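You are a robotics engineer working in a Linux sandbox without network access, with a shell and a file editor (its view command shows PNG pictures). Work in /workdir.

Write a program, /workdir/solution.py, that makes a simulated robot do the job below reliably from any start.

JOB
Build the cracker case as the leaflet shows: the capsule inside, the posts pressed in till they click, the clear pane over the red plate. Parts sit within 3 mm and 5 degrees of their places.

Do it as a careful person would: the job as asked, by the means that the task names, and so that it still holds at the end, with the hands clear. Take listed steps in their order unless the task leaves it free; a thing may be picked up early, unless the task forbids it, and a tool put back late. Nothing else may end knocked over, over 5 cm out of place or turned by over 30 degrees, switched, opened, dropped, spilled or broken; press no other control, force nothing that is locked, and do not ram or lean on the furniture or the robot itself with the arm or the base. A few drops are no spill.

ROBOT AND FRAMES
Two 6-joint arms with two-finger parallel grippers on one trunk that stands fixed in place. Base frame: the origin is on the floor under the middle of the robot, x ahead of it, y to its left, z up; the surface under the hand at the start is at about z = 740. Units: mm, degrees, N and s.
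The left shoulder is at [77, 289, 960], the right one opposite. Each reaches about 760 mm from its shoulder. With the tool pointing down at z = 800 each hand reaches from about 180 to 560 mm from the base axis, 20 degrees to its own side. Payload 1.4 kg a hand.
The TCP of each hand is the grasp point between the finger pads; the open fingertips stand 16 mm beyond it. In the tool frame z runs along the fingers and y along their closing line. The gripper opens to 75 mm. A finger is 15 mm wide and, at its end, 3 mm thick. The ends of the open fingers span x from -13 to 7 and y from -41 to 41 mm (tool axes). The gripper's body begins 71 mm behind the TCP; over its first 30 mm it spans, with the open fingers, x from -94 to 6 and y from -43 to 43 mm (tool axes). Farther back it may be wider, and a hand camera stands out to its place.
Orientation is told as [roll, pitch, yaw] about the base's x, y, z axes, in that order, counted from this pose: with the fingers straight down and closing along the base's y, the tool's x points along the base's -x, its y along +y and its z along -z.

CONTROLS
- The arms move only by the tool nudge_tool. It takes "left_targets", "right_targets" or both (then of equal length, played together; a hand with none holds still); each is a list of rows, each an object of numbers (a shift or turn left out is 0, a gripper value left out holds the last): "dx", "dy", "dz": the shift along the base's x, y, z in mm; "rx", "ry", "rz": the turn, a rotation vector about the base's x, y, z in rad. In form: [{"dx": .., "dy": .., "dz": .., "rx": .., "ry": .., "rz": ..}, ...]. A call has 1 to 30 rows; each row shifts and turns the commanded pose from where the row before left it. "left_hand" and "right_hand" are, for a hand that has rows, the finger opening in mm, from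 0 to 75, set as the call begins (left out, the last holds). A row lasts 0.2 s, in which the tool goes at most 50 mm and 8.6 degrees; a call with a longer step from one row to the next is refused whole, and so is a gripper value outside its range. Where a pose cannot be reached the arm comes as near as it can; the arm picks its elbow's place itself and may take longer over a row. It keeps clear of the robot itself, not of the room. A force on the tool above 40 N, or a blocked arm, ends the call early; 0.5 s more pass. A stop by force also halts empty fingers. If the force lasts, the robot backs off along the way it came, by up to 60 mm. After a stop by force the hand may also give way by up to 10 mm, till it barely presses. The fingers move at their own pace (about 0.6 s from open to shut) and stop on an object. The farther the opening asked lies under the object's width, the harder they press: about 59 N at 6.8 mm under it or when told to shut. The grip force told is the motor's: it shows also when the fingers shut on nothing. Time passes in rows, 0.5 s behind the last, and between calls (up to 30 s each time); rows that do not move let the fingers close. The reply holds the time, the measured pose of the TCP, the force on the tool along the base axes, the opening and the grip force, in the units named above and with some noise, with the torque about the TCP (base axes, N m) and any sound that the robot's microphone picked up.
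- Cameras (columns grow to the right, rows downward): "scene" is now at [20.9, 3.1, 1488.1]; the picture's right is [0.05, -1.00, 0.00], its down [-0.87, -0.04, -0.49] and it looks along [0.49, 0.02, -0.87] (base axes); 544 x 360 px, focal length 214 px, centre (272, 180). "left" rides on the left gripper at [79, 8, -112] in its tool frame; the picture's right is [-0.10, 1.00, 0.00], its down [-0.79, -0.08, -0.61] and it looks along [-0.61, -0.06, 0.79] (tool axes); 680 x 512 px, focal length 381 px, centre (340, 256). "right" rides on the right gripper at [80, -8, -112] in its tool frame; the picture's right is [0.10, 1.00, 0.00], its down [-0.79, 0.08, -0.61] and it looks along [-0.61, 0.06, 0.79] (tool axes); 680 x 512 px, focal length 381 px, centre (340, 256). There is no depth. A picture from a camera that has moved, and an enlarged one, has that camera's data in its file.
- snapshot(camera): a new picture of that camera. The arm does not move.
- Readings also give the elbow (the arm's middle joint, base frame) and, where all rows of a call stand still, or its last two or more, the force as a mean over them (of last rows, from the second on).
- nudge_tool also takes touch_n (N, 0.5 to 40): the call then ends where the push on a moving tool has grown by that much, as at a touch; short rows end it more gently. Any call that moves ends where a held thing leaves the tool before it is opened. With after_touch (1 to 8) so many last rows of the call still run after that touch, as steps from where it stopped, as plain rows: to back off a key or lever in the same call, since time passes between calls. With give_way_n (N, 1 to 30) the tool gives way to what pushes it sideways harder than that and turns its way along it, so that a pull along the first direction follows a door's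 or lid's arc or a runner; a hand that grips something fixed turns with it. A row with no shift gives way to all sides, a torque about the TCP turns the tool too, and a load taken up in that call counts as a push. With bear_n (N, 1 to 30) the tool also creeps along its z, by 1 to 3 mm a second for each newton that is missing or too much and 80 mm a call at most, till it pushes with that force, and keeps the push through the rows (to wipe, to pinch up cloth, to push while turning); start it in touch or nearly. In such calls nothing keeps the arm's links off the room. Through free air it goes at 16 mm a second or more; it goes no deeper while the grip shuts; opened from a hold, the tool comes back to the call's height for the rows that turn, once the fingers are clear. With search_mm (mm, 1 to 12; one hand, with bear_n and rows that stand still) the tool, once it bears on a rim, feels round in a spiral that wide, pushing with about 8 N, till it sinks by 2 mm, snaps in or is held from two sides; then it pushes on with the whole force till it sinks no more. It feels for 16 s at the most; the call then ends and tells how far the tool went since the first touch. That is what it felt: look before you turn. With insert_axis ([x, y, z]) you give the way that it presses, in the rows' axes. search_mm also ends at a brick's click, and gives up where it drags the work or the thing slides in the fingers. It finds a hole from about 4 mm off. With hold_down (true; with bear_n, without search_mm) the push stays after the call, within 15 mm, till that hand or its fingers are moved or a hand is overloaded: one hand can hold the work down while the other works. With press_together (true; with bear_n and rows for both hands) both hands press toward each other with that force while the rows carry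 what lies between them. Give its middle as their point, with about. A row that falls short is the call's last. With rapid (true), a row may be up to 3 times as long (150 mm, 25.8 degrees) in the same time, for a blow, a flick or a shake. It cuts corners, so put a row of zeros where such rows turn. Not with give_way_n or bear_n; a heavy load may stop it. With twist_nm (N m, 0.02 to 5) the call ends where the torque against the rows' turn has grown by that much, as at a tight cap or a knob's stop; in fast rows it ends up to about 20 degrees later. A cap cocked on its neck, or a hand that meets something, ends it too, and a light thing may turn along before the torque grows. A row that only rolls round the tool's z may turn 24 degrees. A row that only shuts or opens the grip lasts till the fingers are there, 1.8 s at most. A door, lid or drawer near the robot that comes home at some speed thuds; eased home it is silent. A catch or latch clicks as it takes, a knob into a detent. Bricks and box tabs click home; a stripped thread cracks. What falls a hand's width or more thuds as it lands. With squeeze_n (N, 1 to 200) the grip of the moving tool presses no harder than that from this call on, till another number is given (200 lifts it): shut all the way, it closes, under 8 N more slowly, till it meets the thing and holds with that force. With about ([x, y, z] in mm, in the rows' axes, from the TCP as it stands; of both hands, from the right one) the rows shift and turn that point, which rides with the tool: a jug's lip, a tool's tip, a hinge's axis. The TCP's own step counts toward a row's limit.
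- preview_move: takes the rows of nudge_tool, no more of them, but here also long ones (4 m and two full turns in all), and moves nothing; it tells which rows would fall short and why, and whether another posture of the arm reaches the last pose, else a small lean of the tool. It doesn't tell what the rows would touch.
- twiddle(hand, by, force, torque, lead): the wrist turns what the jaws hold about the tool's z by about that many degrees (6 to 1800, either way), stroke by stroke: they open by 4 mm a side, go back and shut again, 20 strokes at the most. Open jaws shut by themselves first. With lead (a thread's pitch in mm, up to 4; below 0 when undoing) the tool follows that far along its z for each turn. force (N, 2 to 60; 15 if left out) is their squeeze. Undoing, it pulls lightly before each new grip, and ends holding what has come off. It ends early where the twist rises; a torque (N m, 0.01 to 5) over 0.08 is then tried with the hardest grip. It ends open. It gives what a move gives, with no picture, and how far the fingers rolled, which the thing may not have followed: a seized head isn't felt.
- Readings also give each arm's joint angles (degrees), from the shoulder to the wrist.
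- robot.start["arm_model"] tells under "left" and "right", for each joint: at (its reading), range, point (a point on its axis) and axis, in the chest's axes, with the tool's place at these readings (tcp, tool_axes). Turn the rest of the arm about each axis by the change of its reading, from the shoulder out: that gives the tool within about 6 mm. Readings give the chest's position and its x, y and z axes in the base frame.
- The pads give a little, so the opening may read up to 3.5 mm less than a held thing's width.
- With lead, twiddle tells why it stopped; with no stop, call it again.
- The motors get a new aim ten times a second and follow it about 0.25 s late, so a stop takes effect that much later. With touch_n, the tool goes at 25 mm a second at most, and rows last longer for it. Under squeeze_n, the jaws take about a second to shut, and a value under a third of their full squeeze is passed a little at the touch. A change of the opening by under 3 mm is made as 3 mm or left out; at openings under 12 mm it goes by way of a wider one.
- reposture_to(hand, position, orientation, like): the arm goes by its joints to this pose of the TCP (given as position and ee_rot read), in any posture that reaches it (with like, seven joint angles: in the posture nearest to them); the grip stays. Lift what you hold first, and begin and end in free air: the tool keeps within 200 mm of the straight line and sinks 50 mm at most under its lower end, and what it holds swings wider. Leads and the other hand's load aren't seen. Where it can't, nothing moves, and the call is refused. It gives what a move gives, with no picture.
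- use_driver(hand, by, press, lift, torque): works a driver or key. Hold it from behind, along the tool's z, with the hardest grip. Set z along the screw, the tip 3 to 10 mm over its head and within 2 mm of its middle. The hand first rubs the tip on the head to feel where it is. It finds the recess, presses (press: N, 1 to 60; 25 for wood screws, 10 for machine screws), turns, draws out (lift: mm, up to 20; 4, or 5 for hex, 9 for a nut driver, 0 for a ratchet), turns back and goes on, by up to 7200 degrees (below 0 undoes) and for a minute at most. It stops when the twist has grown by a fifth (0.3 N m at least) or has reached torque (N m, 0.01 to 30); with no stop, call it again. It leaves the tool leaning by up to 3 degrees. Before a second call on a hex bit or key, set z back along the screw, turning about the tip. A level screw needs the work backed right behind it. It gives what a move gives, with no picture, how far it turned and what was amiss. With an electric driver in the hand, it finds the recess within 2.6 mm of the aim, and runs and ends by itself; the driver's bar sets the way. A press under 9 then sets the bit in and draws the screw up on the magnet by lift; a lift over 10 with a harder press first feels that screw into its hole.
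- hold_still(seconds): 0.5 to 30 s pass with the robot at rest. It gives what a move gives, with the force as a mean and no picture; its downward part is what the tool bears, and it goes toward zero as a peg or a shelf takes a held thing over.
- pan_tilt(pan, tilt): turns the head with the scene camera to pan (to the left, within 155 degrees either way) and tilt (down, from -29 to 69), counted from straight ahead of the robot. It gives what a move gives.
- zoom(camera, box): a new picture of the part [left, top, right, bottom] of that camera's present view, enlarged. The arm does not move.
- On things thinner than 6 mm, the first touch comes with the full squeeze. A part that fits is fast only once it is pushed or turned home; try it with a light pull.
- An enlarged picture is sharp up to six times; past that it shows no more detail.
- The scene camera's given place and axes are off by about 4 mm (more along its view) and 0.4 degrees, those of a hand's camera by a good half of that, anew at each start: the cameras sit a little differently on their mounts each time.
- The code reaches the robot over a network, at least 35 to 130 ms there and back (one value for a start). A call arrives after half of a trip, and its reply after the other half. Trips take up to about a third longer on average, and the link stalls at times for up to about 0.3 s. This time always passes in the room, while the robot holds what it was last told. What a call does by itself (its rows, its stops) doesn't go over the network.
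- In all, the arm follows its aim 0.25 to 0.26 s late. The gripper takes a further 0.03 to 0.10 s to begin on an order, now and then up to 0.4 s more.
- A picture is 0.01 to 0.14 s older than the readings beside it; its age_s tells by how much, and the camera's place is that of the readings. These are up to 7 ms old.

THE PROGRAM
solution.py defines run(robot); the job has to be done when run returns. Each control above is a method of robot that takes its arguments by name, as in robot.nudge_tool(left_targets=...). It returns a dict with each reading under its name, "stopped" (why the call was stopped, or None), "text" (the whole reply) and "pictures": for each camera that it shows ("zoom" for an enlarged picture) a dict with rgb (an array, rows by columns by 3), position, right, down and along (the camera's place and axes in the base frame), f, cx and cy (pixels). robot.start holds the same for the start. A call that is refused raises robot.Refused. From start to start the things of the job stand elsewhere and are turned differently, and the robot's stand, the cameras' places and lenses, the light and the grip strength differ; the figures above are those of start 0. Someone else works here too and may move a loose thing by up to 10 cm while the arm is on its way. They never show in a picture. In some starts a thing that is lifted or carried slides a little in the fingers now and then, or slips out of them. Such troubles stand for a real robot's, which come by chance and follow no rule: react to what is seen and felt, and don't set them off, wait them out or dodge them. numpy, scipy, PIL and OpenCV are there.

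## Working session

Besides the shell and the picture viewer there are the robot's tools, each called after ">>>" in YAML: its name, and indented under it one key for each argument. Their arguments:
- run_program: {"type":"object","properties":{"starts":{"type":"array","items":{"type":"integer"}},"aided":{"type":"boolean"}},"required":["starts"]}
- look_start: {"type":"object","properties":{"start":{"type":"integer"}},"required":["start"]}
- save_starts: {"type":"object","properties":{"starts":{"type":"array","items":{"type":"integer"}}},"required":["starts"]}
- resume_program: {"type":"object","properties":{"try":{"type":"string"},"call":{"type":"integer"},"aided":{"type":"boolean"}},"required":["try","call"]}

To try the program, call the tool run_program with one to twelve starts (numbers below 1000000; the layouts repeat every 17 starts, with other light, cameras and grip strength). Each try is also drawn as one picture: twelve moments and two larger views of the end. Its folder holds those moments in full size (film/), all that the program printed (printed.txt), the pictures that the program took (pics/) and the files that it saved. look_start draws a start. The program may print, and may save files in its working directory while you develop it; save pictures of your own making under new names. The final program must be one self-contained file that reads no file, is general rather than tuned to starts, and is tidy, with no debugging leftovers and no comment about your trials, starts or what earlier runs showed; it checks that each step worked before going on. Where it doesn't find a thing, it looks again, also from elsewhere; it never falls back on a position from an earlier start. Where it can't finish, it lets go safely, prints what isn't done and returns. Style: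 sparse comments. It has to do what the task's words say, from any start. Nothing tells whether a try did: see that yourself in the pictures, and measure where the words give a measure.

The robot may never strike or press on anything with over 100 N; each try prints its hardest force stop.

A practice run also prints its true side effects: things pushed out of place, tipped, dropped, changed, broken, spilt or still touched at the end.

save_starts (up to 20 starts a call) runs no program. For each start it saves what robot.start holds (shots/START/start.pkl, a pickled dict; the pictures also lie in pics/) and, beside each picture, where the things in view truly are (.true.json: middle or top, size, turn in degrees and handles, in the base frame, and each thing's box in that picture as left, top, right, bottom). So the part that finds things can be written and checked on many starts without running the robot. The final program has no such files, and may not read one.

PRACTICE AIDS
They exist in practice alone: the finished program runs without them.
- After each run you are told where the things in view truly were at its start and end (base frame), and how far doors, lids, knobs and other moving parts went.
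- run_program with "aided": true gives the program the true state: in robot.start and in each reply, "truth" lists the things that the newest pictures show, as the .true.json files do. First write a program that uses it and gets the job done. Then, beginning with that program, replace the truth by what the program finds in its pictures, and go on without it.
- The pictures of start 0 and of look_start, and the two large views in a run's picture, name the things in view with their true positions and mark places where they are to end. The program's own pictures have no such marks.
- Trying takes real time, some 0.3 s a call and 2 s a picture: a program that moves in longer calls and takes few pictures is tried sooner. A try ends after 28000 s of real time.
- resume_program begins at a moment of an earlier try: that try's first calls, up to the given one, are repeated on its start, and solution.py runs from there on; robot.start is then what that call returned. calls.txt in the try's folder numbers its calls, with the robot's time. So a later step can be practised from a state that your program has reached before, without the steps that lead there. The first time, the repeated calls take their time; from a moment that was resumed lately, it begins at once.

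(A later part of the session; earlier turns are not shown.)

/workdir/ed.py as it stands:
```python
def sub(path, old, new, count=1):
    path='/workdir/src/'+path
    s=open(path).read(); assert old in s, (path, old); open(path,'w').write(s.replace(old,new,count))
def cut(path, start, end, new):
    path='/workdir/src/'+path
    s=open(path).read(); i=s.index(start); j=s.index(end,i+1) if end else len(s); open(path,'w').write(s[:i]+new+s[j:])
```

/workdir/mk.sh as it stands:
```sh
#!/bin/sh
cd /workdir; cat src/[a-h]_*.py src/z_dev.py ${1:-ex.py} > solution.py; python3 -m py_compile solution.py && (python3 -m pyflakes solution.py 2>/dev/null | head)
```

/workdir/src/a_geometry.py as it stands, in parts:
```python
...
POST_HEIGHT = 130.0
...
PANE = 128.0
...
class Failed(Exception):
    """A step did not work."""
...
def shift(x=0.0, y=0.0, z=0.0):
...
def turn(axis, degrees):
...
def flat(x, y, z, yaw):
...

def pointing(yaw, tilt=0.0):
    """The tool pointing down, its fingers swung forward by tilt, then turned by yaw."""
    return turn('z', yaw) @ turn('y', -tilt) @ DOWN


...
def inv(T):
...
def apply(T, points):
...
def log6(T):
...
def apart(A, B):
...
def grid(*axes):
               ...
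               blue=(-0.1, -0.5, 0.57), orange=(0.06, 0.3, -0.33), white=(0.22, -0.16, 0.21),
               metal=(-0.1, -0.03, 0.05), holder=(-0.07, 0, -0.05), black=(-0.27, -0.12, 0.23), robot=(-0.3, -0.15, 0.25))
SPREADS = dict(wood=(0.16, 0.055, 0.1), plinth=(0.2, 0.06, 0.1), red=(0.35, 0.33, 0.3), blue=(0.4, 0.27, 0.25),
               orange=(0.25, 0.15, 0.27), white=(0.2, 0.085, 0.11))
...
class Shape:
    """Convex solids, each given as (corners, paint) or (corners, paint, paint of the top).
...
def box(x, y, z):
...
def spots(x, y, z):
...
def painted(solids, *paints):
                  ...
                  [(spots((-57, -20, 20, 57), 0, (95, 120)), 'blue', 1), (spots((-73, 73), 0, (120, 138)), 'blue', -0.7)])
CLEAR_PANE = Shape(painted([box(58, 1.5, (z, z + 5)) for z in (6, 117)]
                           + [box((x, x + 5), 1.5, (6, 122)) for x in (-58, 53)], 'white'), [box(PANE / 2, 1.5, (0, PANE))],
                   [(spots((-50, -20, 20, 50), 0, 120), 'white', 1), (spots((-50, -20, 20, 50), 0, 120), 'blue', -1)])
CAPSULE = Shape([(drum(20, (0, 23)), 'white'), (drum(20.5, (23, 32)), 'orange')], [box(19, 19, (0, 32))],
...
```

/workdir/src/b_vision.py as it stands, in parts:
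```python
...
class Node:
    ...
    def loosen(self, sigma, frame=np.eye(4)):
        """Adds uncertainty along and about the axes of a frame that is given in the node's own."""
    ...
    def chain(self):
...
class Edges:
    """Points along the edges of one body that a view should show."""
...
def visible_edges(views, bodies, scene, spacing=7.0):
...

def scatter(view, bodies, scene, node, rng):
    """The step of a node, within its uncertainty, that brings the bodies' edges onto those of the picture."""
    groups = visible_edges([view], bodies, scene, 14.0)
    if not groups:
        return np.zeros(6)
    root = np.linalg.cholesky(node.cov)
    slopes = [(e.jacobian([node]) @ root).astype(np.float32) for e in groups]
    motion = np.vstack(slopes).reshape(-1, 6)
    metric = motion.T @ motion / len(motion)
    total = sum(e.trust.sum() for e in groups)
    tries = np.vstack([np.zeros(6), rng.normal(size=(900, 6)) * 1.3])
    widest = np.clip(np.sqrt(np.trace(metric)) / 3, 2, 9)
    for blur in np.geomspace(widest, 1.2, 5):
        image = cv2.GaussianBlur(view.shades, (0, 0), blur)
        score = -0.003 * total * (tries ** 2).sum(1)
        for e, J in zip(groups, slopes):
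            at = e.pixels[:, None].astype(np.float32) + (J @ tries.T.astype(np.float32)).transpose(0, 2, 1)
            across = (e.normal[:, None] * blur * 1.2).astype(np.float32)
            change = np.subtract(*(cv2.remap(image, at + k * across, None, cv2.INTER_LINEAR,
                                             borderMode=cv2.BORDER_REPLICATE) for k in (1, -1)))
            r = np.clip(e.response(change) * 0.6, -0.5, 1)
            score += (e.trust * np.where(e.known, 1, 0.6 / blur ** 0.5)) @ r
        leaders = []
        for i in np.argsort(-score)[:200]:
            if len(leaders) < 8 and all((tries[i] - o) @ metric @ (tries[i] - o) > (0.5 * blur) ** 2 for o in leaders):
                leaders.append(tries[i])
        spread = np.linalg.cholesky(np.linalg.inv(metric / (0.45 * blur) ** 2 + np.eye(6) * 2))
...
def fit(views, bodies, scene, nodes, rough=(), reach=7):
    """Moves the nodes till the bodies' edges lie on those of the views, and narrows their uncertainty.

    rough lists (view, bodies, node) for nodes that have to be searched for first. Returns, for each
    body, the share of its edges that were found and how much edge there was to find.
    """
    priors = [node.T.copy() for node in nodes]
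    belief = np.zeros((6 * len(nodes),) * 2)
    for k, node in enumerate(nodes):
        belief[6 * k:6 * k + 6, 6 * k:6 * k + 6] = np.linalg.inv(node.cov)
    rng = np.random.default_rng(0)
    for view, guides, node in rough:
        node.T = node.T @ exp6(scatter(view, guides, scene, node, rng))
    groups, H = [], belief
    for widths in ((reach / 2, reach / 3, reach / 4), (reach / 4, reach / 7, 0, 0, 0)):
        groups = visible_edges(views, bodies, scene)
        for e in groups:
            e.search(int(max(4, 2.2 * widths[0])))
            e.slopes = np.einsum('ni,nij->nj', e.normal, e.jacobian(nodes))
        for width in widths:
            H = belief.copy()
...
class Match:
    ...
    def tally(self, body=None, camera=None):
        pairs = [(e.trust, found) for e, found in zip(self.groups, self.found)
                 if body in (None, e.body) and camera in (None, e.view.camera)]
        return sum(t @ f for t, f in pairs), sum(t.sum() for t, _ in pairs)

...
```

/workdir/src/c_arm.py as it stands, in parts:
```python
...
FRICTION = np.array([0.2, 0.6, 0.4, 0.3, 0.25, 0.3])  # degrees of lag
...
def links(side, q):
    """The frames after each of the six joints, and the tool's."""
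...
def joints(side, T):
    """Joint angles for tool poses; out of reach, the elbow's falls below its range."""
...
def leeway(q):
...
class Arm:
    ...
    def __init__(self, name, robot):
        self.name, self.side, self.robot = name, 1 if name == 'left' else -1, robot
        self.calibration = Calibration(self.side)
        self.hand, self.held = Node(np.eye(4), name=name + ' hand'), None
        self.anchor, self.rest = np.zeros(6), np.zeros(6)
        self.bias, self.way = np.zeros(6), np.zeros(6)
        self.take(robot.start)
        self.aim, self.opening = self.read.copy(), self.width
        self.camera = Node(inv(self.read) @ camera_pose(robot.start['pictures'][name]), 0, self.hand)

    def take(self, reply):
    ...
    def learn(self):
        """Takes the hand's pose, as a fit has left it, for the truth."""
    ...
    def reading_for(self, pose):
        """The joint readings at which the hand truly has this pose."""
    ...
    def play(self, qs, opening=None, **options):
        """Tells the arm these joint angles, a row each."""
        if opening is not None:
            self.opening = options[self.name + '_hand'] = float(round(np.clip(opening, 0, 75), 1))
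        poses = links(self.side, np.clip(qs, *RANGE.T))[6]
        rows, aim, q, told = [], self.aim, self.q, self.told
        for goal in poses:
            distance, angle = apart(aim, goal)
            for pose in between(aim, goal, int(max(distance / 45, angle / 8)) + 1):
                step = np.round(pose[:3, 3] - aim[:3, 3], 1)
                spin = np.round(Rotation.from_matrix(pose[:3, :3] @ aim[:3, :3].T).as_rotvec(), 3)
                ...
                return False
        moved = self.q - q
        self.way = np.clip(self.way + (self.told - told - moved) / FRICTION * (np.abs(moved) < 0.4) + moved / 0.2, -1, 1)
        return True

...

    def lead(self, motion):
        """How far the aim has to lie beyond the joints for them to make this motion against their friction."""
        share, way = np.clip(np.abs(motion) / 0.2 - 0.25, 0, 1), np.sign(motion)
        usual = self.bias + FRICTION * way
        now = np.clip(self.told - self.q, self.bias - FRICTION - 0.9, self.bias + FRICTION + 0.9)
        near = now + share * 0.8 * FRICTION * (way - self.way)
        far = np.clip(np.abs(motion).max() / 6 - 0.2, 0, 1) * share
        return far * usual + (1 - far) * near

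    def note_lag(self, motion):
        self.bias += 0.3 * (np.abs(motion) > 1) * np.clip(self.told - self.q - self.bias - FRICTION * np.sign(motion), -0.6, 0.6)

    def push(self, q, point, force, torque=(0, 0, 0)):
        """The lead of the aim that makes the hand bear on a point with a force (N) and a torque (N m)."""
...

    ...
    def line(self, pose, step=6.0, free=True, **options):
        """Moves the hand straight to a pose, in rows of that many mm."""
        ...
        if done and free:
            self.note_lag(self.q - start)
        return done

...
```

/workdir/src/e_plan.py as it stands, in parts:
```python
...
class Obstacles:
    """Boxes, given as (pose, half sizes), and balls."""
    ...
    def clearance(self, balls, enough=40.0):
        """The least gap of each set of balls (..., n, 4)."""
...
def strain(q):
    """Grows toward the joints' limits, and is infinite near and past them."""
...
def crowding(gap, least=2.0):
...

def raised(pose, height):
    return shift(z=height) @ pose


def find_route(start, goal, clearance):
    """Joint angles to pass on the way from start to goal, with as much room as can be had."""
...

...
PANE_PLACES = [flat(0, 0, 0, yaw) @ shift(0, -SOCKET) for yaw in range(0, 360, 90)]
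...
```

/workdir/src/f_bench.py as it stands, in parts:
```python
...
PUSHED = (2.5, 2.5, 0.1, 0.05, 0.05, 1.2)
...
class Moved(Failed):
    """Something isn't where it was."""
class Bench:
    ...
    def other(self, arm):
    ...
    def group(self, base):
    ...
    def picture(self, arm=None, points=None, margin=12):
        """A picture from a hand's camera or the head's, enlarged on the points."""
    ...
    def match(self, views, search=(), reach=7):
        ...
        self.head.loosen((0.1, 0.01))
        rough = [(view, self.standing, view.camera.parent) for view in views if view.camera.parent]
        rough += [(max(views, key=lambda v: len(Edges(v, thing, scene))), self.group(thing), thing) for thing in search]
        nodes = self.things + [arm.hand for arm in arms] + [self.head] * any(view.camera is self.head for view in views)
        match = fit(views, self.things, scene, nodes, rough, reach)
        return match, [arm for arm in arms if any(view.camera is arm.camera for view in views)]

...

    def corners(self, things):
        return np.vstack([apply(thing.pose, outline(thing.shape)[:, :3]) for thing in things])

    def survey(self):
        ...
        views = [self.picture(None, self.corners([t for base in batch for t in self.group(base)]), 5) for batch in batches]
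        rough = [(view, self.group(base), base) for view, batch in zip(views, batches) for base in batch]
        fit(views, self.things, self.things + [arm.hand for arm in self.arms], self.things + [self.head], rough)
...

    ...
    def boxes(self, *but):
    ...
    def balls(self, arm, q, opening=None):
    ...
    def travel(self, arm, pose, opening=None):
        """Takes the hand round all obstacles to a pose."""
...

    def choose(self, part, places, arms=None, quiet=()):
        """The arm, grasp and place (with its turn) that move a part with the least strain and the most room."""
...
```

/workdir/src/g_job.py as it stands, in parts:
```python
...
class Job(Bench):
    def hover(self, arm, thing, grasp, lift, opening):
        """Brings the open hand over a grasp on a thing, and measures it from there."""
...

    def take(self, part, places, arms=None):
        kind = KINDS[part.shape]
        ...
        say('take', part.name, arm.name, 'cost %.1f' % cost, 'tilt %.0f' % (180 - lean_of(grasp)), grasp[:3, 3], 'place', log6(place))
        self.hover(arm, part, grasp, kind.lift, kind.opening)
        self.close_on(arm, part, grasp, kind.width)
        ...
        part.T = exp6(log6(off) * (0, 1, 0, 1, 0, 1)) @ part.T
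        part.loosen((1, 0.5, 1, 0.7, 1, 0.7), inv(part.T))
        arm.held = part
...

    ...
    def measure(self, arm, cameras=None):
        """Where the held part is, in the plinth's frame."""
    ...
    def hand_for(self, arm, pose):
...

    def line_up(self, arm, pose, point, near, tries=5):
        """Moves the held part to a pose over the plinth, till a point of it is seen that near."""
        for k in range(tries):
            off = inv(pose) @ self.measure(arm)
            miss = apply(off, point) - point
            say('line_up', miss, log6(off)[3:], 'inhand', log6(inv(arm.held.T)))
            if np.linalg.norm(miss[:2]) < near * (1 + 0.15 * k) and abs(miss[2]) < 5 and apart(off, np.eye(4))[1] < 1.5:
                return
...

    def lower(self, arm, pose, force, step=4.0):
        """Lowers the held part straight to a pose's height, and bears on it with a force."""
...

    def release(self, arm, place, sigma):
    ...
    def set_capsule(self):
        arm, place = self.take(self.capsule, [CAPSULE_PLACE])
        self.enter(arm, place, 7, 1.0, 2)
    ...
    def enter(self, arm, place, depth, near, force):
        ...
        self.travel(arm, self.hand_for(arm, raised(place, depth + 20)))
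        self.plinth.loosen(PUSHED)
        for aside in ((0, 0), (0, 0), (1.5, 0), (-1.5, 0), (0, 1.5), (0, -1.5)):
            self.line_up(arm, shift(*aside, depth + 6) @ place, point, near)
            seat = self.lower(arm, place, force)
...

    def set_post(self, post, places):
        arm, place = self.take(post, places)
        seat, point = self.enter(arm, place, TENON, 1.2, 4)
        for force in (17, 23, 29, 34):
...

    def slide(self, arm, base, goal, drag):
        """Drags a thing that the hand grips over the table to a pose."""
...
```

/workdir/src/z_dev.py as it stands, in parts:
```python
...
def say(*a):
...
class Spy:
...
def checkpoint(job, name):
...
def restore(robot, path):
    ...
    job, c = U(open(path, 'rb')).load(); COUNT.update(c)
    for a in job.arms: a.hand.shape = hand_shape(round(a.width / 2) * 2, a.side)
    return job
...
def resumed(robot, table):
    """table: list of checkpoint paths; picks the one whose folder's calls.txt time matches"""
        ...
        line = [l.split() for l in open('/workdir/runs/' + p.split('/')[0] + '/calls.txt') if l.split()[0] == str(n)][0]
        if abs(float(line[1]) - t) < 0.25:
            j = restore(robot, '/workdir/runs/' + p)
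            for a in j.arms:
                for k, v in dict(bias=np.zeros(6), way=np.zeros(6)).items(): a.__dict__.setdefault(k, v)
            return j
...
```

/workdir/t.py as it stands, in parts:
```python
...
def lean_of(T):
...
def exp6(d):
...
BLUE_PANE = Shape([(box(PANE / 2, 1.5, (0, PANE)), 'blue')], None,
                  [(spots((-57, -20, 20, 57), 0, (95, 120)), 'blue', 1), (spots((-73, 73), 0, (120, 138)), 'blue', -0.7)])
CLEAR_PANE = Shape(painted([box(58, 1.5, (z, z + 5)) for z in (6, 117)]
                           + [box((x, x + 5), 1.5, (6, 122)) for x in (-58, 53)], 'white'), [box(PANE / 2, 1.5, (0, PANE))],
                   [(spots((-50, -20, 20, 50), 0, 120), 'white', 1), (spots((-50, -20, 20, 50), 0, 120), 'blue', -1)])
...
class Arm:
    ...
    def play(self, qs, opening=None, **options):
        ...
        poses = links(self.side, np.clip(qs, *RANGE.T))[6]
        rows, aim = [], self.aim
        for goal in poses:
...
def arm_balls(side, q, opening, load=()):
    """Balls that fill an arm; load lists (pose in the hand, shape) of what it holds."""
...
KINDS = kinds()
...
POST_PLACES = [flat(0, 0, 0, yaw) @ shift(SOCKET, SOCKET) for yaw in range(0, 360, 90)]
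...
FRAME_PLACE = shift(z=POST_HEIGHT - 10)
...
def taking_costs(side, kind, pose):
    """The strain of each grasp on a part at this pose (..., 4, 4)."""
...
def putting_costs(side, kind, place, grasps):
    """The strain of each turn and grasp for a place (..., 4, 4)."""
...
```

View /workdir/pics/a.png

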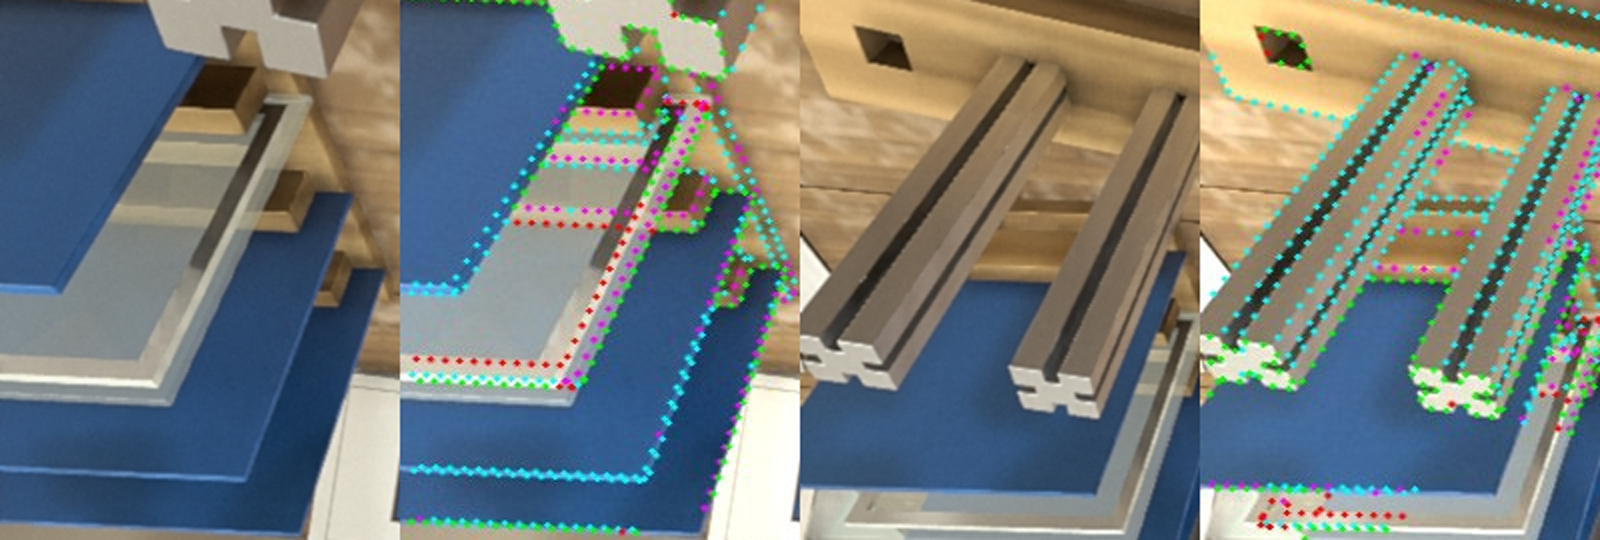

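```bash
cd /workdir; python3 - <<'E'
from ed import *
cut('a_geometry.py', "CLEAR_PANE = ", "                   [(spots((-50", """CLEAR_PANE = Shape(painted([box(58, 1.6, (z, z + 5)) for z in (6, 117)] + [box((x, x + 5), 1.6, (6, 122)) for x in (-58, 53)], 'metal')
                   + [(box(PANE / 2, 1.5, (0, PANE)), 'glass')], [box(PANE / 2, 1.5, (0, PANE))],
""")
sub('a_geometry.py', "black=(-0.27, -0.12, 0.23), robot", "black=(-0.27, -0.12, 0.23),\n               glass=(0.05, -0.1, 0.1), robot")
sub('b_vision.py', "if body in (None, e.body) and camera", "if (body is None or body in e.body.chain()) and camera")
cut('c_arm.py', "    def lead(self, motion)", "    def push(", '''    def lead(self, motion):
        """How far the aim has to lie beyond the joints for them to make this motion against their friction."""
        share = np.clip(np.abs(motion) / 0.3 - 0.25, 0, 1)
        now = np.clip(self.told - self.q - self.bias, -FRICTION, FRICTION)
        return self.bias + share * FRICTION * np.sign(motion) + (1 - share) * now

    def note_lag(self, motion, weight):
        self.bias += weight * (np.abs(motion) > 0.9) * np.clip(self.told - self.q - self.lead(motion), -0.8, 0.8)

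''')
sub('c_arm.py', "self.bias, self.way = np.zeros(6), np.zeros(6)", "self.bias = np.zeros(6)")
sub('c_arm.py', "rows, aim, q, told = [], self.aim, self.q, self.told", "rows, aim = [], self.aim")
cut('c_arm.py', "        moved = self.q - q\n", "        return True", "")
sub('c_arm.py', "self.note_lag(self.q - start)", "self.note_lag(self.q - start, 0.3)")
s=open('src/c_arm.py').read()
s+='''
    def approach(self, pose):
        """Backs off and comes down to a pose, each joint always from the same side, so that friction and play repeat."""
        goal = self.reading_for(pose)
        down = goal - joints(self.side, raised(links(self.side, goal)[6], 10))
        way = np.where(down > -0.2, 1, -1)
        back = goal - down - way * np.maximum(1.0 - down * way, 0)
        count = int(np.abs(back - self.q).max() / 2) + 2
        start = np.linspace(self.told, back + self.bias - FRICTION * way, count + 1)[1:]
        path = goal - down * np.array([1, 0.6, 0.25, 0, 0])[:, None] + self.lead(way)
        if self.play(np.vstack([start, path])):
            self.note_lag(way, 0.7)
'''
open('src/c_arm.py','w').write(s)
cut('e_plan.py', "def raised(", "def find_route", "")
sub('a_geometry.py', "def pointing(", "def raised(pose, height):\n    return shift(z=height) @ pose\n\n\ndef pointing(")
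cut('f_bench.py', "        return match, [arm for arm", "    def corners(", '''        return match, arms

    def look(self, subjects, cameras, points=None, search=(), least=0.4):
        """Measures the subjects with these cameras (arms, or None for the head's); keeps nothing if they don't match."""
        views = [self.picture(arm, points) for arm in cameras]
        nodes = self.things + [arm.hand for arm in self.arms] + [self.head]
        before = [(node.T, node.cov) for node in nodes]
        match, arms = self.match(views, search)
        missing = [thing for thing in subjects if match.share(thing) < least]
        if missing:
            for node, (T, cov) in zip(nodes, before):
                node.T, node.cov = T, cov
            raise Moved(missing[0].name + ' is not seen where it was')
        for arm in arms:
            if match.share(camera=arm.camera) > 0.4 or arm.held in subjects:
                arm.learn()
        return match

''')
sub('f_bench.py', "    def choose(", '''    def watch(self, worker, pose, working):
        """The cameras for a task at a pose: the worker's, and the other arm's, brought to look along the pose's y.

        working lists poses of the worker's hand to keep clear of. If the other arm can't, the head's camera stands in.
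        """
        arm = self.other(worker)
        yaw, tilt, distance = grid(range(0, 360, 15), (26, 38, 50), (230, 280, 340))
        tools = pointing(yaw, tilt)
        sight = apply(tools, [(-0.31, 0, 0.95)])[:, 0]
        tools[:, :3, 3] = pose[:3, 3] - sight * distance[:, None] - apply(tools, [arm.camera.T[:3, 3]])[:, 0]
        q = joints(arm.side, tools)
        busy = self.balls(worker, joints(worker.side, np.array(working))).reshape(-1, 4)
        room = Obstacles(self.fixtures + self.boxes(), busy).clearance(self.balls(arm, q), 70.0)
        cost = strain(q) + crowding(room - 25) + 3 * (sight @ pose[:3, 0]) ** 2 + distance / 200 + np.abs(q - arm.q).max(1) / 150
        say('watch', cost.min(), yaw[cost.argmin()], tilt[cost.argmin()], distance[cost.argmin()], room[cost.argmin()])
        if not np.isfinite(cost.min()):
            return [worker, None]
        self.travel(arm, tools[cost.argmin()])
        return [worker, arm]

    def choose(''')
cut('g_job.py', "    def line_up(", "    def lower(", '''    def line_up(self, arm, pose, point, near, cameras=None, tries=4):
        """Moves the held part to a pose over the plinth, till a point of it is seen that near."""
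        for k in range(tries):
            arm.approach(self.hand_for(arm, pose))
            off = inv(pose) @ self.measure(arm, cameras)
            miss = apply(off, point) - point
            say('line_up', miss, log6(off)[3:], 'inhand', log6(inv(arm.held.T)))
            if np.linalg.norm(miss[:2]) < near * (1 + 0.15 * k) and abs(miss[2]) < 3.5 and apart(off, np.eye(4))[1] < 1.5:
                return

''')
sub('g_job.py', """        self.plinth.loosen(PUSHED)
        for aside""", """        self.plinth.loosen(PUSHED)
        self.measure(arm)
        for aside""")
sub('g_job.py', """            self.measure(arm)
            arm.line(raised(arm.hand.pose, 3), free=False)
            arm.line(self.hand_for(arm, raised(place, depth + 8)))
""", """            arm.line(raised(arm.hand.pose, 8), free=False)
""")
sub('g_job.py', "    def slide(", '''    def set_pane(self, pane, places):
        arm, place = self.take(pane, places)
        self.insert_pane(arm, place)
        return place

    def insert_pane(self, arm, place):
        """One lower corner goes between the posts and is rubbed along its post into the slot; then the other end is swung into its own."""
        pane = arm.held
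        if pane.T[0, 0] < 0:
            pane.T = pane.T @ turn('z', 180)
            pane.cov = block_diag(*[np.diag([-1, -1, 1])] * 2) @ pane.cov @ block_diag(*[np.diag([-1, -1, 1])] * 2)
            place = place @ turn('z', 180)
        near, far = np.array([PANE / 2, 0, 0]), np.array([-PANE / 2, 0, 0])

        def slanted(x, depth, slant, yaw=0.0):
            return place @ flat(x, 0, POST_HEIGHT - depth, yaw) @ turn('y', slant) @ shift(-PANE / 2)

        def angles(pose):
            return arm.reading_for(self.hand_for(arm, pose))

        def ends():
            pose = inv(place) @ self.measure(arm, cameras)
            say('ends', apply(pose, [near, far]).ravel() - (0, 0, 130, 0, 0, 130), log6(pose)[3:], arm.force)
            return apply(pose, [near, far])

        self.travel(arm, self.hand_for(arm, slanted(54, -22, 7)))
        cameras = self.watch(arm, self.plinth.pose @ raised(place, POST_HEIGHT + 10), [arm.hand.pose, self.hand_for(arm, place)])
        self.plinth.loosen(PUSHED)
        pane.loosen((2, 0.1, 2, 0.1, 1.5, 0.1), inv(pane.T))
        ends()
        self.cameras, self.place = cameras, place
        checkpoint(self, 'panehover')
        for width in (1.3, 1.8, 2.3):
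            self.line_up(arm, slanted(54, 7, 7), near, 2.5, cameras)
            along, across = (self.plinth.pose @ place)[:3, :2].T
            corner, goal = apply(pane.pose, near), angles(slanted(66, 7, 7))
            press = arm.lead(goal - arm.q) + arm.push(goal, corner, 0.5 * along)
            wave = np.interp(np.arange(1, 17), (0, 3, 9, 14, 16), (0, 1, -1, 0.7, 0))
            arm.play(np.vstack([np.linspace(arm.told, goal + press, 4)[1:],
                                goal + press + wave[:, None] * arm.push(goal, corner, width * across)]))
            if ends()[0, 0] > 62.3:
                break
            arm.line(self.hand_for(arm, slanted(54, 7, 7)), free=False)
        else:
            raise Failed(pane.name + ' does not find its slot')
        goal = angles(slanted(65, 18, 4))
        press = arm.lead(goal - arm.q) + arm.push(goal, corner, 0.5 * along)
        arm.play(np.linspace(arm.told, goal + press, 6)[1:])
        for width in (0.3, 0.45, 0.6, 0):
            if ends()[1, 2] < POST_HEIGHT - 3:
                break
            wave = np.interp(np.arange(1, 14), (0, 3, 9, 13), (0, 1, -1, 0))
            arm.play(goal + press + wave[:, None] * arm.push(goal, corner, (0, 0, 0), (0, 0, width)))
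        else:
            raise Failed(pane.name + ' does not find its second slot')
        arm.line(self.hand_for(arm, raised(place, POST_HEIGHT - 30)), 4, free=False)
        ends()
        arm.line(self.hand_for(arm, raised(place, 10)), 8, free=False)
        self.lower(arm, place, 2)
        ends()
        self.release(arm, place, (0.6, 0.3, 0.5, 0.2, 0.2, 0.2))
        self.look([pane, self.plinth], cameras)
        say('pane', log6(inv(place) @ pane.T))

    def slide(''')
s=open('src/z_dev.py').read()
s=s.replace("dict(bias=np.zeros(6), way=np.zeros(6))","dict(bias=np.zeros(6))")
open('src/z_dev.py','w').write(s)
E
cat > ex.py <<'E'

def run(robot):
    robot=Spy(robot)
    j=resumed(robot,['013_start11/ck_124_post.pkl']); L,R=j.arms
    j.set_pane(j.panes[0],PANE_PLACES[1:2])
    checkpoint(j,'pane')
E
./mk.sh;  grep '^124 ' runs/013_start11/calls.txt
```

```text
124 183.0 s snapshot
```

>>> resume_program:
  try: "013_start11"
  call: 124

```text
start 11: the program crashed; ended at 182 s after 0 calls; force stops 0; side effects: none; picture: runs/014_start11/film.png
truly, at the start (base frame, mm): case plinth middle [351.0, 48.0, 755.0], turned -166.0 degrees; blue pane middle [543.0, -225.0, 814.0], turned -104.0 degrees; blue pane middle [411.0, -193.0, 814.0], turned -104.0 degrees; blue pane middle [499.0, -214.0, 814.0], turned -104.0 degrees; clear pane middle [455.0, -204.0, 814.0], turned -104.0 degrees; drying capsule middle [550.0, -36.0, 756.0], turned -137.0 degrees; top frame middle [388.0, 282.0, 750.0], turned -93.0 degrees; case lid middle [581.0, 298.0, 758.0], turned -74.0 degrees; slotted post middle [299.0, -116.0, 820.0], turned -89.0 degrees; slotted post middle [300.0, -168.0, 820.0], turned -89.0 degrees; slotted post middle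 [301.0, -220.0, 820.0], turned -89.0 degrees; slotted post middle [302.0, -272.0, 820.0], turned -89.0 degrees; white cracker box left lid wing middle [285.0, -517.0, 741.0], turned to 0.0 degrees (shut 90.0, open 0.0); white cracker box lid flap middle [395.0, -424.0, 741.0], turned to 0.0 degrees (shut 90.0, open 0.0); white cracker box lid middle [395.0, -520.0, 741.0], turned to 0.0 degrees (shut 90.0, open 0.0); white cracker box left back ear middle [275.0, -621.0, 741.0], turned to 0.0 degrees (shut 90.0, open 0.0)
truly, at the end (base frame, mm): case plinth middle [351.0, 48.0, 755.0], turned -166.0 degrees; blue pane middle [543.0, -225.0, 814.0], turned -104.0 degrees; blue pane middle [411.0, -193.0, 814.0], turned -104.0 degrees; blue pane middle [499.0, -214.0, 814.0], turned -104.0 degrees; clear pane middle [455.0, -204.0, 814.0], turned -104.0 degrees; drying capsule middle [351.0, 47.0, 780.0], turned -150.0 degrees; top frame middle [388.0, 282.0, 750.0], turned -93.0 degrees; case lid middle [581.0, 298.0, 758.0], turned -74.0 degrees; slotted post middle [402.0, 132.0, 823.0], turned 14.0 degrees; slotted post middle [436.0, -4.0, 822.0], turned -166.0 degrees; slotted post middle [267.0, 98.0, 822.0], turned -76.0 degrees; slotted post middle [300.0, -38.0, 822.0], turned 14.0 degrees; white cracker box left lid wing middle [285.0, -517.0, 741.0], turned to 0.0 degrees (shut 90.0, open 0.0); white cracker box left back ear middle [275.0, -621.0, 741.0], turned to 0.0 degrees (shut 90.0, open 0.0); white cracker box lid flap middle [395.0, -424.0, 741.0], turned to 0.0 degrees (shut 90.0, open 0.0); white cracker box lid middle [395.0, -520.0, 741.0], turned to 0.0 degrees (shut 90.0, open 0.0)
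truly, parts that move: white cracker box left lid wing turns from 90 (shut) to 0 (open) degrees: 0 at the start, 0 to 0 on the way, 0 at the end; white cracker box lid flap turns from 90 (shut) to 0 (open) degrees: 0 at the start, 0 to 0 on the way, 0 at the end; white cracker box lid turns from 90 (shut) to 0 (open) degrees: 0 at the start, 0 to 0 on the way, 0 at the end; white cracker box left back ear turns from 90 (shut) to 0 (open) degrees: 0 at the start, 0 to 0 on the way, 0 at the end; white cracker box right lid wing turns from 90 (shut) to 0 (open) degrees: 0 at the start, 0 to 0 on the way, 0 at the end; white cracker box back wall turns from 90 (shut) to 0 (open) degrees: -0 at the start, -0 to -0 on the way, -0 at the end; white cracker box left side turns from 90 (shut) to 0 (open) degrees: 0 at the start, 0 to 0 on the way, 0 at the end
Traceback (most recent call last):
  File "solution.py", line 1617, in run
    j=resumed(robot,['013_start11/ck_124_post.pkl']); L,R=j.arms
  File "solution.py", line 1613, in resumed
    raise RuntimeError('no checkpoint for %s' % t)
RuntimeError: no checkpoint for 182.2
```

```bash
cd /workdir; sed -i 's/if abs(float(line\[1\]) - t) < 0.25:/if len(table) == 1 or abs(float(line[1]) - t) < 2 + t * .01:/' src/z_dev.py; ./mk.sh
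```

```text
(no output)
```

>>> resume_program:
  try: "013_start11"
  call: 124

```text
start 11: the program ran to its end; ended at 235 s after 36 calls; force stops 0; side effects: none; picture: runs/015_start11/film.png
truly, at the start (base frame, mm): case plinth middle [351.0, 48.0, 755.0], turned -166.0 degrees; blue pane middle [543.0, -225.0, 814.0], turned -104.0 degrees; blue pane middle [411.0, -193.0, 814.0], turned -104.0 degrees; blue pane middle [499.0, -214.0, 814.0], turned -104.0 degrees; clear pane middle [455.0, -204.0, 814.0], turned -104.0 degrees; drying capsule middle [550.0, -36.0, 756.0], turned -137.0 degrees; top frame middle [388.0, 282.0, 750.0], turned -93.0 degrees; case lid middle [581.0, 298.0, 758.0], turned -74.0 degrees; slotted post middle [299.0, -116.0, 820.0], turned -89.0 degrees; slotted post middle [300.0, -168.0, 820.0], turned -89.0 degrees; slotted post middle [301.0, -220.0, 820.0], turned -89.0 degrees; slotted post middle [302.0, -272.0, 820.0], turned -89.0 degrees; white cracker box left lid wing middle [285.0, -517.0, 741.0], turned to 0.0 degrees (shut 90.0, open 0.0); white cracker box lid flap middle [395.0, -424.0, 741.0], turned to 0.0 degrees (shut 90.0, open 0.0); white cracker box lid middle [395.0, -520.0, 741.0], turned to 0.0 degrees (shut 90.0, open 0.0); white cracker box left back ear middle [275.0, -621.0, 741.0], turned to 0.0 degrees (shut 90.0, open 0.0)
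truly, at the end (base frame, mm): case plinth middle [351.0, 48.0, 755.0], turned -166.0 degrees; blue pane middle [543.0, -225.0, 814.0], turned -104.0 degrees; blue pane middle [283.0, 31.0, 828.0], turned -76.0 degrees; blue pane middle [499.0, -214.0, 814.0], turned -104.0 degrees; clear pane middle [455.0, -204.0, 814.0], turned -104.0 degrees; drying capsule middle [351.0, 47.0, 780.0], turned -150.0 degrees; top frame middle [388.0, 282.0, 750.0], turned -93.0 degrees; case lid middle [581.0, 298.0, 758.0], turned -74.0 degrees; slotted post middle [402.0, 132.0, 823.0], turned 14.0 degrees; slotted post middle [436.0, -4.0, 822.0], turned -166.0 degrees; slotted post middle [267.0, 98.0, 822.0], turned -76.0 degrees; slotted post middle [300.0, -38.0, 822.0], turned 14.0 degrees; post holder middle [300.0, -193.0, 751.0], turned -89.0 degrees; pane holder middle [477.0, -209.0, 757.0], turned -104.0 degrees
truly, parts that move: white cracker box left lid wing turns from 90 (shut) to 0 (open) degrees: 0 at the start, 0 to 0 on the way, 0 at the end; white cracker box lid flap turns from 90 (shut) to 0 (open) degrees: 0 at the start, 0 to 0 on the way, 0 at the end; white cracker box lid turns from 90 (shut) to 0 (open) degrees: 0 at the start, 0 to 0 on the way, 0 at the end; white cracker box left back ear turns from 90 (shut) to 0 (open) degrees: 0 at the start, 0 to 0 on the way, 0 at the end
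```

```bash
cd /workdir; cut -c1-200 runs/015_start11/log.txt; ls runs/015_start11/fits | tr '\n' ' '; f=runs/015_start11/fits; python3 mont.py 2 1.0 $f/041_0.jpg $f/041_1.jpg $f/043_0.jpg $f/043_1.jpg
```

```text
[124] take a blue pane right cost 1.8 tilt 32 [  0.   0. 120.] place [70. -0.  0.  0.  0. 90.]
[127] fit 39 0.5s  hold:0.75/0.23 pane:0.89/0.76 <ight hand 2.6mm 0.4d>
[129] fit 40 0.5s  pane:0.87/0.76
[130] at grasp [ 0.6 -0.   0.   0.2  0.2 -0.1]
[131] width 2.3
[133] watch 4.266648491854374 330.0 38.0 340.0 50.630859616240585
[136] fit 41 0.4s  plin:0.86/0.69 <he plinth 1.2mm 0.2d> pane:0.58/0.27 <blue pane 2.3mm 0.4d> <left hand 6.7mm 0.8d> <ight hand 2.3mm 0.1d>
[136] ends [ 56.8  -1.4  26.4 -70.3  -1.8  41.1] [0.  6.6 0.2] [ 0.  -0.9 -0.1]
[136] == checkpoint panehover sim 210 real 39
[139] fit 42 0.4s  plin:0.85/0.71 pane:0.87/0.70 <ight hand 1.5mm 0.2d>
[139] line_up [ 1.9 -1.7 -0.4] [-0.2 -0.8 -0.5] inhand [ -1.4   0.6 118.4 172.7  -0.2 -49.6]
[142] fit 43 0.4s  plin:0.84/0.71 pane:0.88/0.69
[142] line_up [ 0.2 -0.6 -0.5] [ 0.1 -0.3  0.1] inhand [ -1.2   0.7 118.7 172.7  -0.2 -49.8]
[145] fit 44 0.4s  plin:0.85/0.71 pane:0.91/0.75 <ight hand 1.6mm 0.4d>
[145] ends [ 65.2   0.8  -6.5 -61.8  -0.5   9.3] [0.2 7.1 0.6] [ 0.4  0.5 -0.6]
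[148] fit 45 0.5s  plin:0.85/0.68 pane:0.90/0.78 <ight hand 1.1mm 0.2d>
[148] ends [ 64.7   0.8 -17.5 -63.    1.   -8.2] [-0.   4.2 -0.1] [-1.6 -1.8  0. ]
[151] fit 46 0.5s  plin:0.85/0.82 pane:0.88/0.68 <ight hand 1.1mm 0.2d>
[151] ends [ 64.    0.8 -29.3 -64.    0.7 -29.3] [-0.3 -0.   0.1] [ 0.2 -1.  -1.1]
[155] fit 47 0.6s  plin:0.89/0.84 pane:0.79/0.50
[155] ends [  63.7   -0.1 -129.7  -64.2    0.3 -130.1] [-0.  -0.2 -0.1] [-0.8 -1.1  4.1]
[160] fit 48 0.5s  plin:0.86/0.91 pane:0.67/0.66
[160] pane [ 0.   0.1 -0.   0.1 -0.  -0.1]
[160] == checkpoint pane sim 235 real 98
039_0.jpg 040_0.jpg 041_0.jpg 041_1.jpg 042_0.jpg 042_1.jpg 043_0.jpg 043_1.jpg 044_0.jpg 044_1.jpg 045_0.jpg 045_1.jpg 046_0.jpg 046_1.jpg 047_0.jpg 047_1.jpg 048_0.jpg 048_1.jpg 
```

View /workdir/pics/a.png

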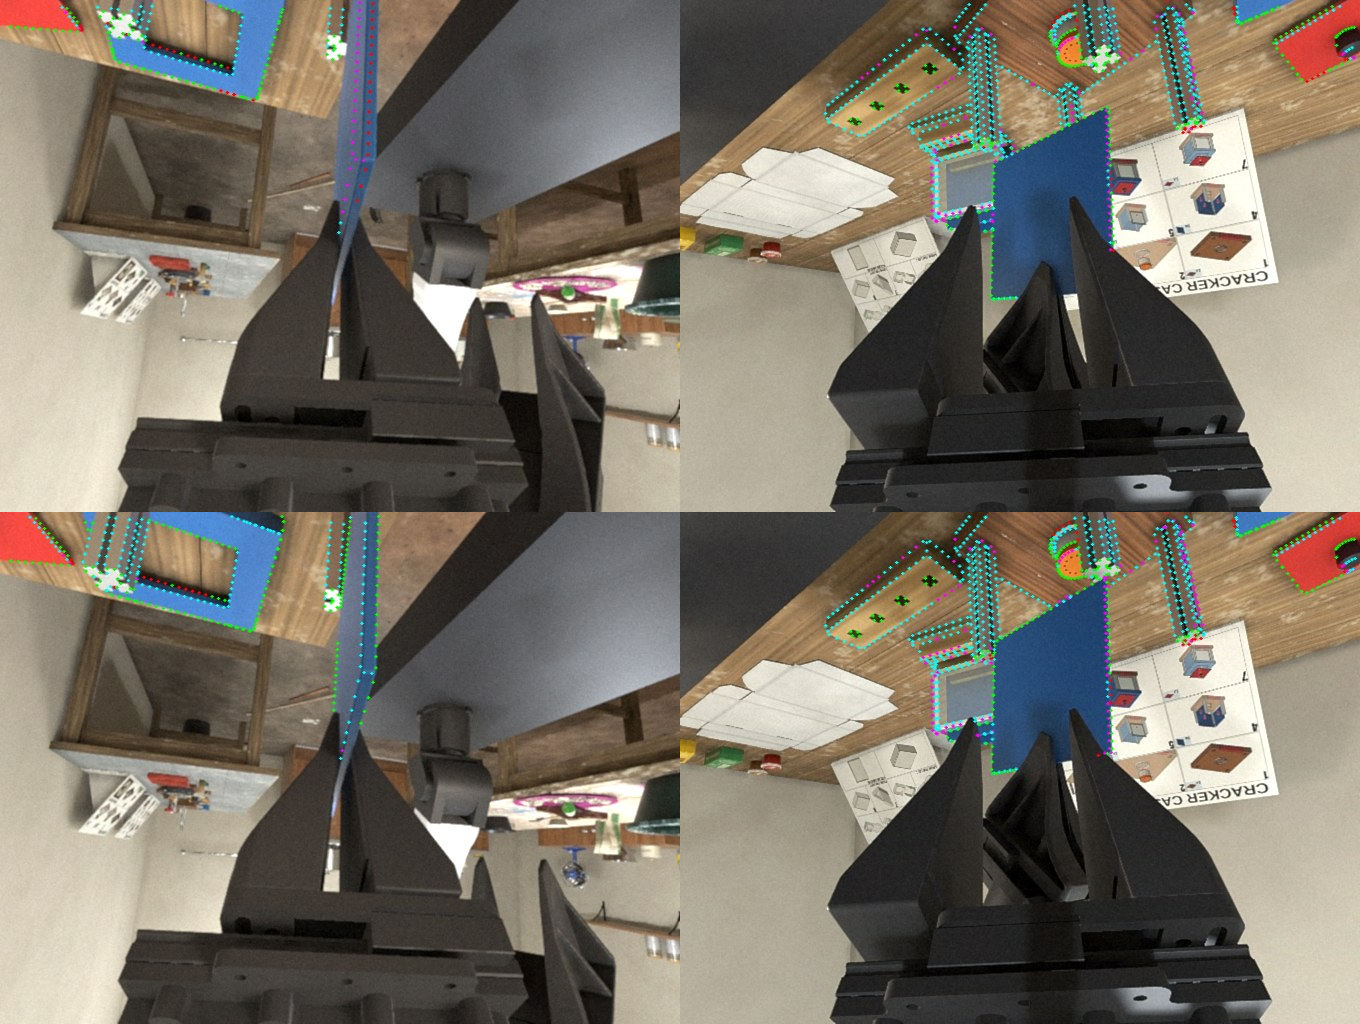

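```bash
cd /workdir; python3 - <<'E'
from ed import *
sub('b_vision.py', "def scatter(view, bodies", "def scatter(views, bodies")
sub('b_vision.py', "onto those of the picture.", "onto those of the pictures.")
sub('b_vision.py', "visible_edges([view], bodies, scene, 14.0)", "visible_edges(views, bodies, scene, 14.0)")
sub('b_vision.py', "image = cv2.GaussianBlur(view.shades, (0, 0), blur)", "images = {view: cv2.GaussianBlur(view.shades, (0, 0), blur) for view in views}")
sub('b_vision.py', "cv2.remap(image, at + k", "cv2.remap(images[e.view], at + k")
sub('b_vision.py', "rough lists (view, bodies, node)", "rough lists (views, bodies, node)")
sub('b_vision.py', """    for view, guides, node in rough:
        node.T = node.T @ exp6(scatter(view, guides""", """    for some, guides, node in rough:
        node.T = node.T @ exp6(scatter(some, guides""")
sub('f_bench.py', "rough = [(view, self.standing,", "rough = [([view], self.standing,")
sub('f_bench.py', "[(max(views, key=lambda v: len(Edges(v, thing, scene))), self.group", "[(views, self.group")
sub('f_bench.py', "rough = [(view, self.group(base)", "rough = [([view], self.group(base)")
cut('f_bench.py', "    def choose(", None, '''    def ways(self, part, places):
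        """For each place: the cost, arm, grasp and turned place that move a part there with least strain and most room."""
        kind, best = KINDS[part.shape], [(np.inf, None, None, None)] * len(places)
        around_part = Obstacles(self.fixtures + self.boxes(part))
        for arm in self.arms:
            def room(tool, opening):
                return crowding(around_part.clearance(arm_balls(arm.side, joints(arm.side, tool), opening)))
            taking = taking_costs(arm.side, kind, part.pose)
            use = np.flatnonzero(np.isfinite(taking))
            if not len(use):
                continue
            taking = taking[use] + room(part.pose @ kind.grasps[use], kind.opening)
            for n, place in enumerate(places):
                cost = taking + putting_costs(arm.side, kind, self.plinth.pose @ place, kind.grasps[use])
                turns, grasps = np.unravel_index(np.argsort(cost, axis=None)[:60], cost.shape)
                turned, grasps, cost = place @ kind.turns[turns], kind.grasps[use][grasps], cost[turns, grasps]
                cost = cost + room(self.plinth.pose @ turned @ grasps, kind.width + 12)
                k = cost.argmin()
                if cost[k] < best[n][0]:
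                    best[n] = cost[k], arm, grasps[k], turned[k]
        return best

    def choose(self, parts, places):
        """The part to move next, with its arm, grasp and place, so that the others can follow."""
        ways = [self.ways(part, places) for part in parts]
        costs = np.minimum([[way[0] for way in row] for row in ways], 40)
        order = min(itertools.permutations(range(len(places))), key=lambda order: costs[range(len(parts)), order].sum())
        k = costs[range(len(parts)), order].argmin()
        say('choose', costs.ravel(), order, k)
        if not np.isfinite(ways[k][order[k]][0]):
            raise Failed(parts[k].name + ' is out of reach')
        return parts[k], *ways[k][order[k]][1:]
''')
cut('g_job.py', "    def take(", "        self.hover(arm, part", '''    def take(self, parts, places):
        part, arm, grasp, place = self.choose(parts, places)
        kind = KINDS[part.shape]
        say('take', part.name, arm.name, 'tilt %.0f' % (180 - lean_of(grasp)), grasp[:3, 3], 'place', log6(place))
''')
sub('g_job.py', "part.loosen((1, 0.5, 1, 0.7, 1, 0.7)", "part.loosen((1, 1.3, 1, 0.7, 1, 0.7)")
sub('g_job.py', "self.take(self.capsule, [", "self.take([self.capsule], [")
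cut('g_job.py', "    def set_post(", "        seat, point = self.enter", '''    def left_over(self, parts, places):
        """The parts that aren't on the plinth yet, and the places that are still empty."""
        done = [part.T[:3, 3] for part in parts if part.parent is self.plinth]
        return ([part for part in parts if part.parent is not self.plinth],
                [place for place in places if all(np.linalg.norm(place[:3, 3] - at) > 40 for at in done)])

    def set_post(self):
        arm, place = self.take(*self.left_over(self.posts, POST_PLACES))
        post = arm.held
''')
cut('g_job.py', "    def set_pane(", "    def insert_pane", '''    def set_pane(self, shape, places):
        self.insert_pane(*self.take(*self.left_over([pane for pane in self.panes if pane.shape is shape], places)))

''')
sub('g_job.py', "        self.cameras, self.place = cameras, place\n        checkpoint(self, 'panehover')\n", "")
s=open('src/z_dev.py').read()
s=s.replace("    for a in job.arms: a.hand.shape","    for t in job.things: t.shape = t.shape or {'the clear pane': CLEAR_PANE}[t.name]\n    for a in job.arms: a.hand.shape")
open('src/z_dev.py','w').write(s)
E
cat > ex.py <<'E'

def run(robot):
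    robot=Spy(robot)
    j=resumed(robot,['015_start11/ck_160_pane.pkl']); L,R=j.arms
    for shape,places in ((BLUE_PANE,PANE_PLACES[1:]),)*2+((CLEAR_PANE,PANE_PLACES[:1]),):
        j.set_pane(shape,places)
        checkpoint(j,'pane')
    arm,place=j.take([j.frame],[FRAME_PLACE]); o=j.other(arm); s=arm.side
    j.place=place
    checkpoint(j,'frame')
    j.travel(arm,shift(330,110*s,1090)@pointing(-55*s,75))
    c=j.frame.at; say(c,j.frame.pose[:3,2])
    for yaw in (80,70,60,50):
      T=pointing(yaw*s,62); T[:3,3]=c-apply(T,(-.31,0,.95))*270-apply(T,o.camera.T[:3,3])
      say(joints(o.side,T))
      if leeway(joints(o.side,T))>3: break
    j.travel(o,T)
    j.picture(o); j.picture(arm); j.picture(None,j.corners([j.frame]))
E
./mk.sh
```

```text
(no output)
```

>>> resume_program:
  try: "015_start11"
  call: 160

```text
start 11: the program crashed; ended at 396 s after 106 calls; force stops 0; side effects: cc window is still touched; picture: runs/016_start11/film.png
truly, at the start (base frame, mm): case plinth middle [351.0, 48.0, 755.0], turned -166.0 degrees; blue pane middle [543.0, -225.0, 814.0], turned -104.0 degrees; blue pane middle [411.0, -193.0, 814.0], turned -104.0 degrees; blue pane middle [499.0, -214.0, 814.0], turned -104.0 degrees; clear pane middle [455.0, -204.0, 814.0], turned -104.0 degrees; drying capsule middle [550.0, -36.0, 756.0], turned -137.0 degrees; top frame middle [388.0, 282.0, 750.0], turned -93.0 degrees; case lid middle [581.0, 298.0, 758.0], turned -74.0 degrees; slotted post middle [299.0, -116.0, 820.0], turned -89.0 degrees; slotted post middle [300.0, -168.0, 820.0], turned -89.0 degrees; slotted post middle [301.0, -220.0, 820.0], turned -89.0 degrees; slotted post middle [302.0, -272.0, 820.0], turned -89.0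 degrees; white cracker box left lid wing middle [285.0, -517.0, 741.0], turned to 0.0 degrees (shut 90.0, open 0.0); white cracker box lid flap middle [395.0, -424.0, 741.0], turned to 0.0 degrees (shut 90.0, open 0.0); white cracker box lid middle [395.0, -520.0, 741.0], turned to 0.0 degrees (shut 90.0, open 0.0); white cracker box left back ear middle [275.0, -621.0, 741.0], turned to 0.0 degrees (shut 90.0, open 0.0)
truly, at the end (base frame, mm): case plinth middle [351.0, 48.0, 755.0], turned -166.0 degrees; blue pane middle [419.0, 64.0, 829.0], turned -76.0 degrees; blue pane middle [283.0, 31.0, 828.0], turned -76.0 degrees; blue pane middle [368.0, -21.0, 828.0], turned -166.0 degrees; clear pane middle [330.0, 113.0, 950.0], turned -167.0 degrees; drying capsule middle [351.0, 47.0, 780.0], turned -150.0 degrees; top frame middle [388.0, 282.0, 750.0], turned -93.0 degrees; case lid middle [581.0, 298.0, 758.0], turned -74.0 degrees; slotted post middle [402.0, 131.0, 823.0], turned 16.0 degrees; slotted post middle [436.0, -4.0, 822.0], turned -166.0 degrees; slotted post middle [266.0, 98.0, 822.0], turned -76.0 degrees; slotted post middle [300.0, -38.0, 822.0], turned 14.0 degrees; post holder middle [300.0, -193.0, 751.0], turned -89.0 degrees; pane holder middle [477.0, -209.0, 757.0], turned -104.0 degrees
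truly, parts that move: white cracker box left lid wing turns from 90 (shut) to 0 (open) degrees: 0 at the start, 0 to 0 on the way, 0 at the end; white cracker box lid flap turns from 90 (shut) to 0 (open) degrees: 0 at the start, 0 to 0 on the way, 0 at the end; white cracker box lid turns from 90 (shut) to 0 (open) degrees: 0 at the start, 0 to 0 on the way, 0 at the end; white cracker box left back ear turns from 90 (shut) to 0 (open) degrees: 0 at the start, 0 to 0 on the way, 0 at the end; white cracker box right lid wing turns from 90 (shut) to 0 (open) degrees: 0 at the start, 0 to 0 on the way, 0 at the end
Traceback (most recent call last):
  File "solution.py", line 1635, in run
    j.set_pane(shape,places)
    ~~~~~~~~~~^^^^^^^^^^^^^^
  File "solution.py", line 1430, in set_pane
    self.insert_pane(*self.take(*self.left_over([pane for pane in self.panes if pane.shape is shape], places)))
    ~~~~~~~~~~~~~~~~^^^^^^^^^^^^^^^^^^^^^^^^^^^^^^^^^^^^^^^^^^^^^^^^^^^^^^^^^^^^^^^^^^^^^^^^^^^^^^^^^^^^^^^^^^^
  File "solution.py", line 1479, in insert_pane
    raise Failed(pane.name + ' does not find its second slot')
<run_path>.Failed: the clear pane does not find its second slot
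```

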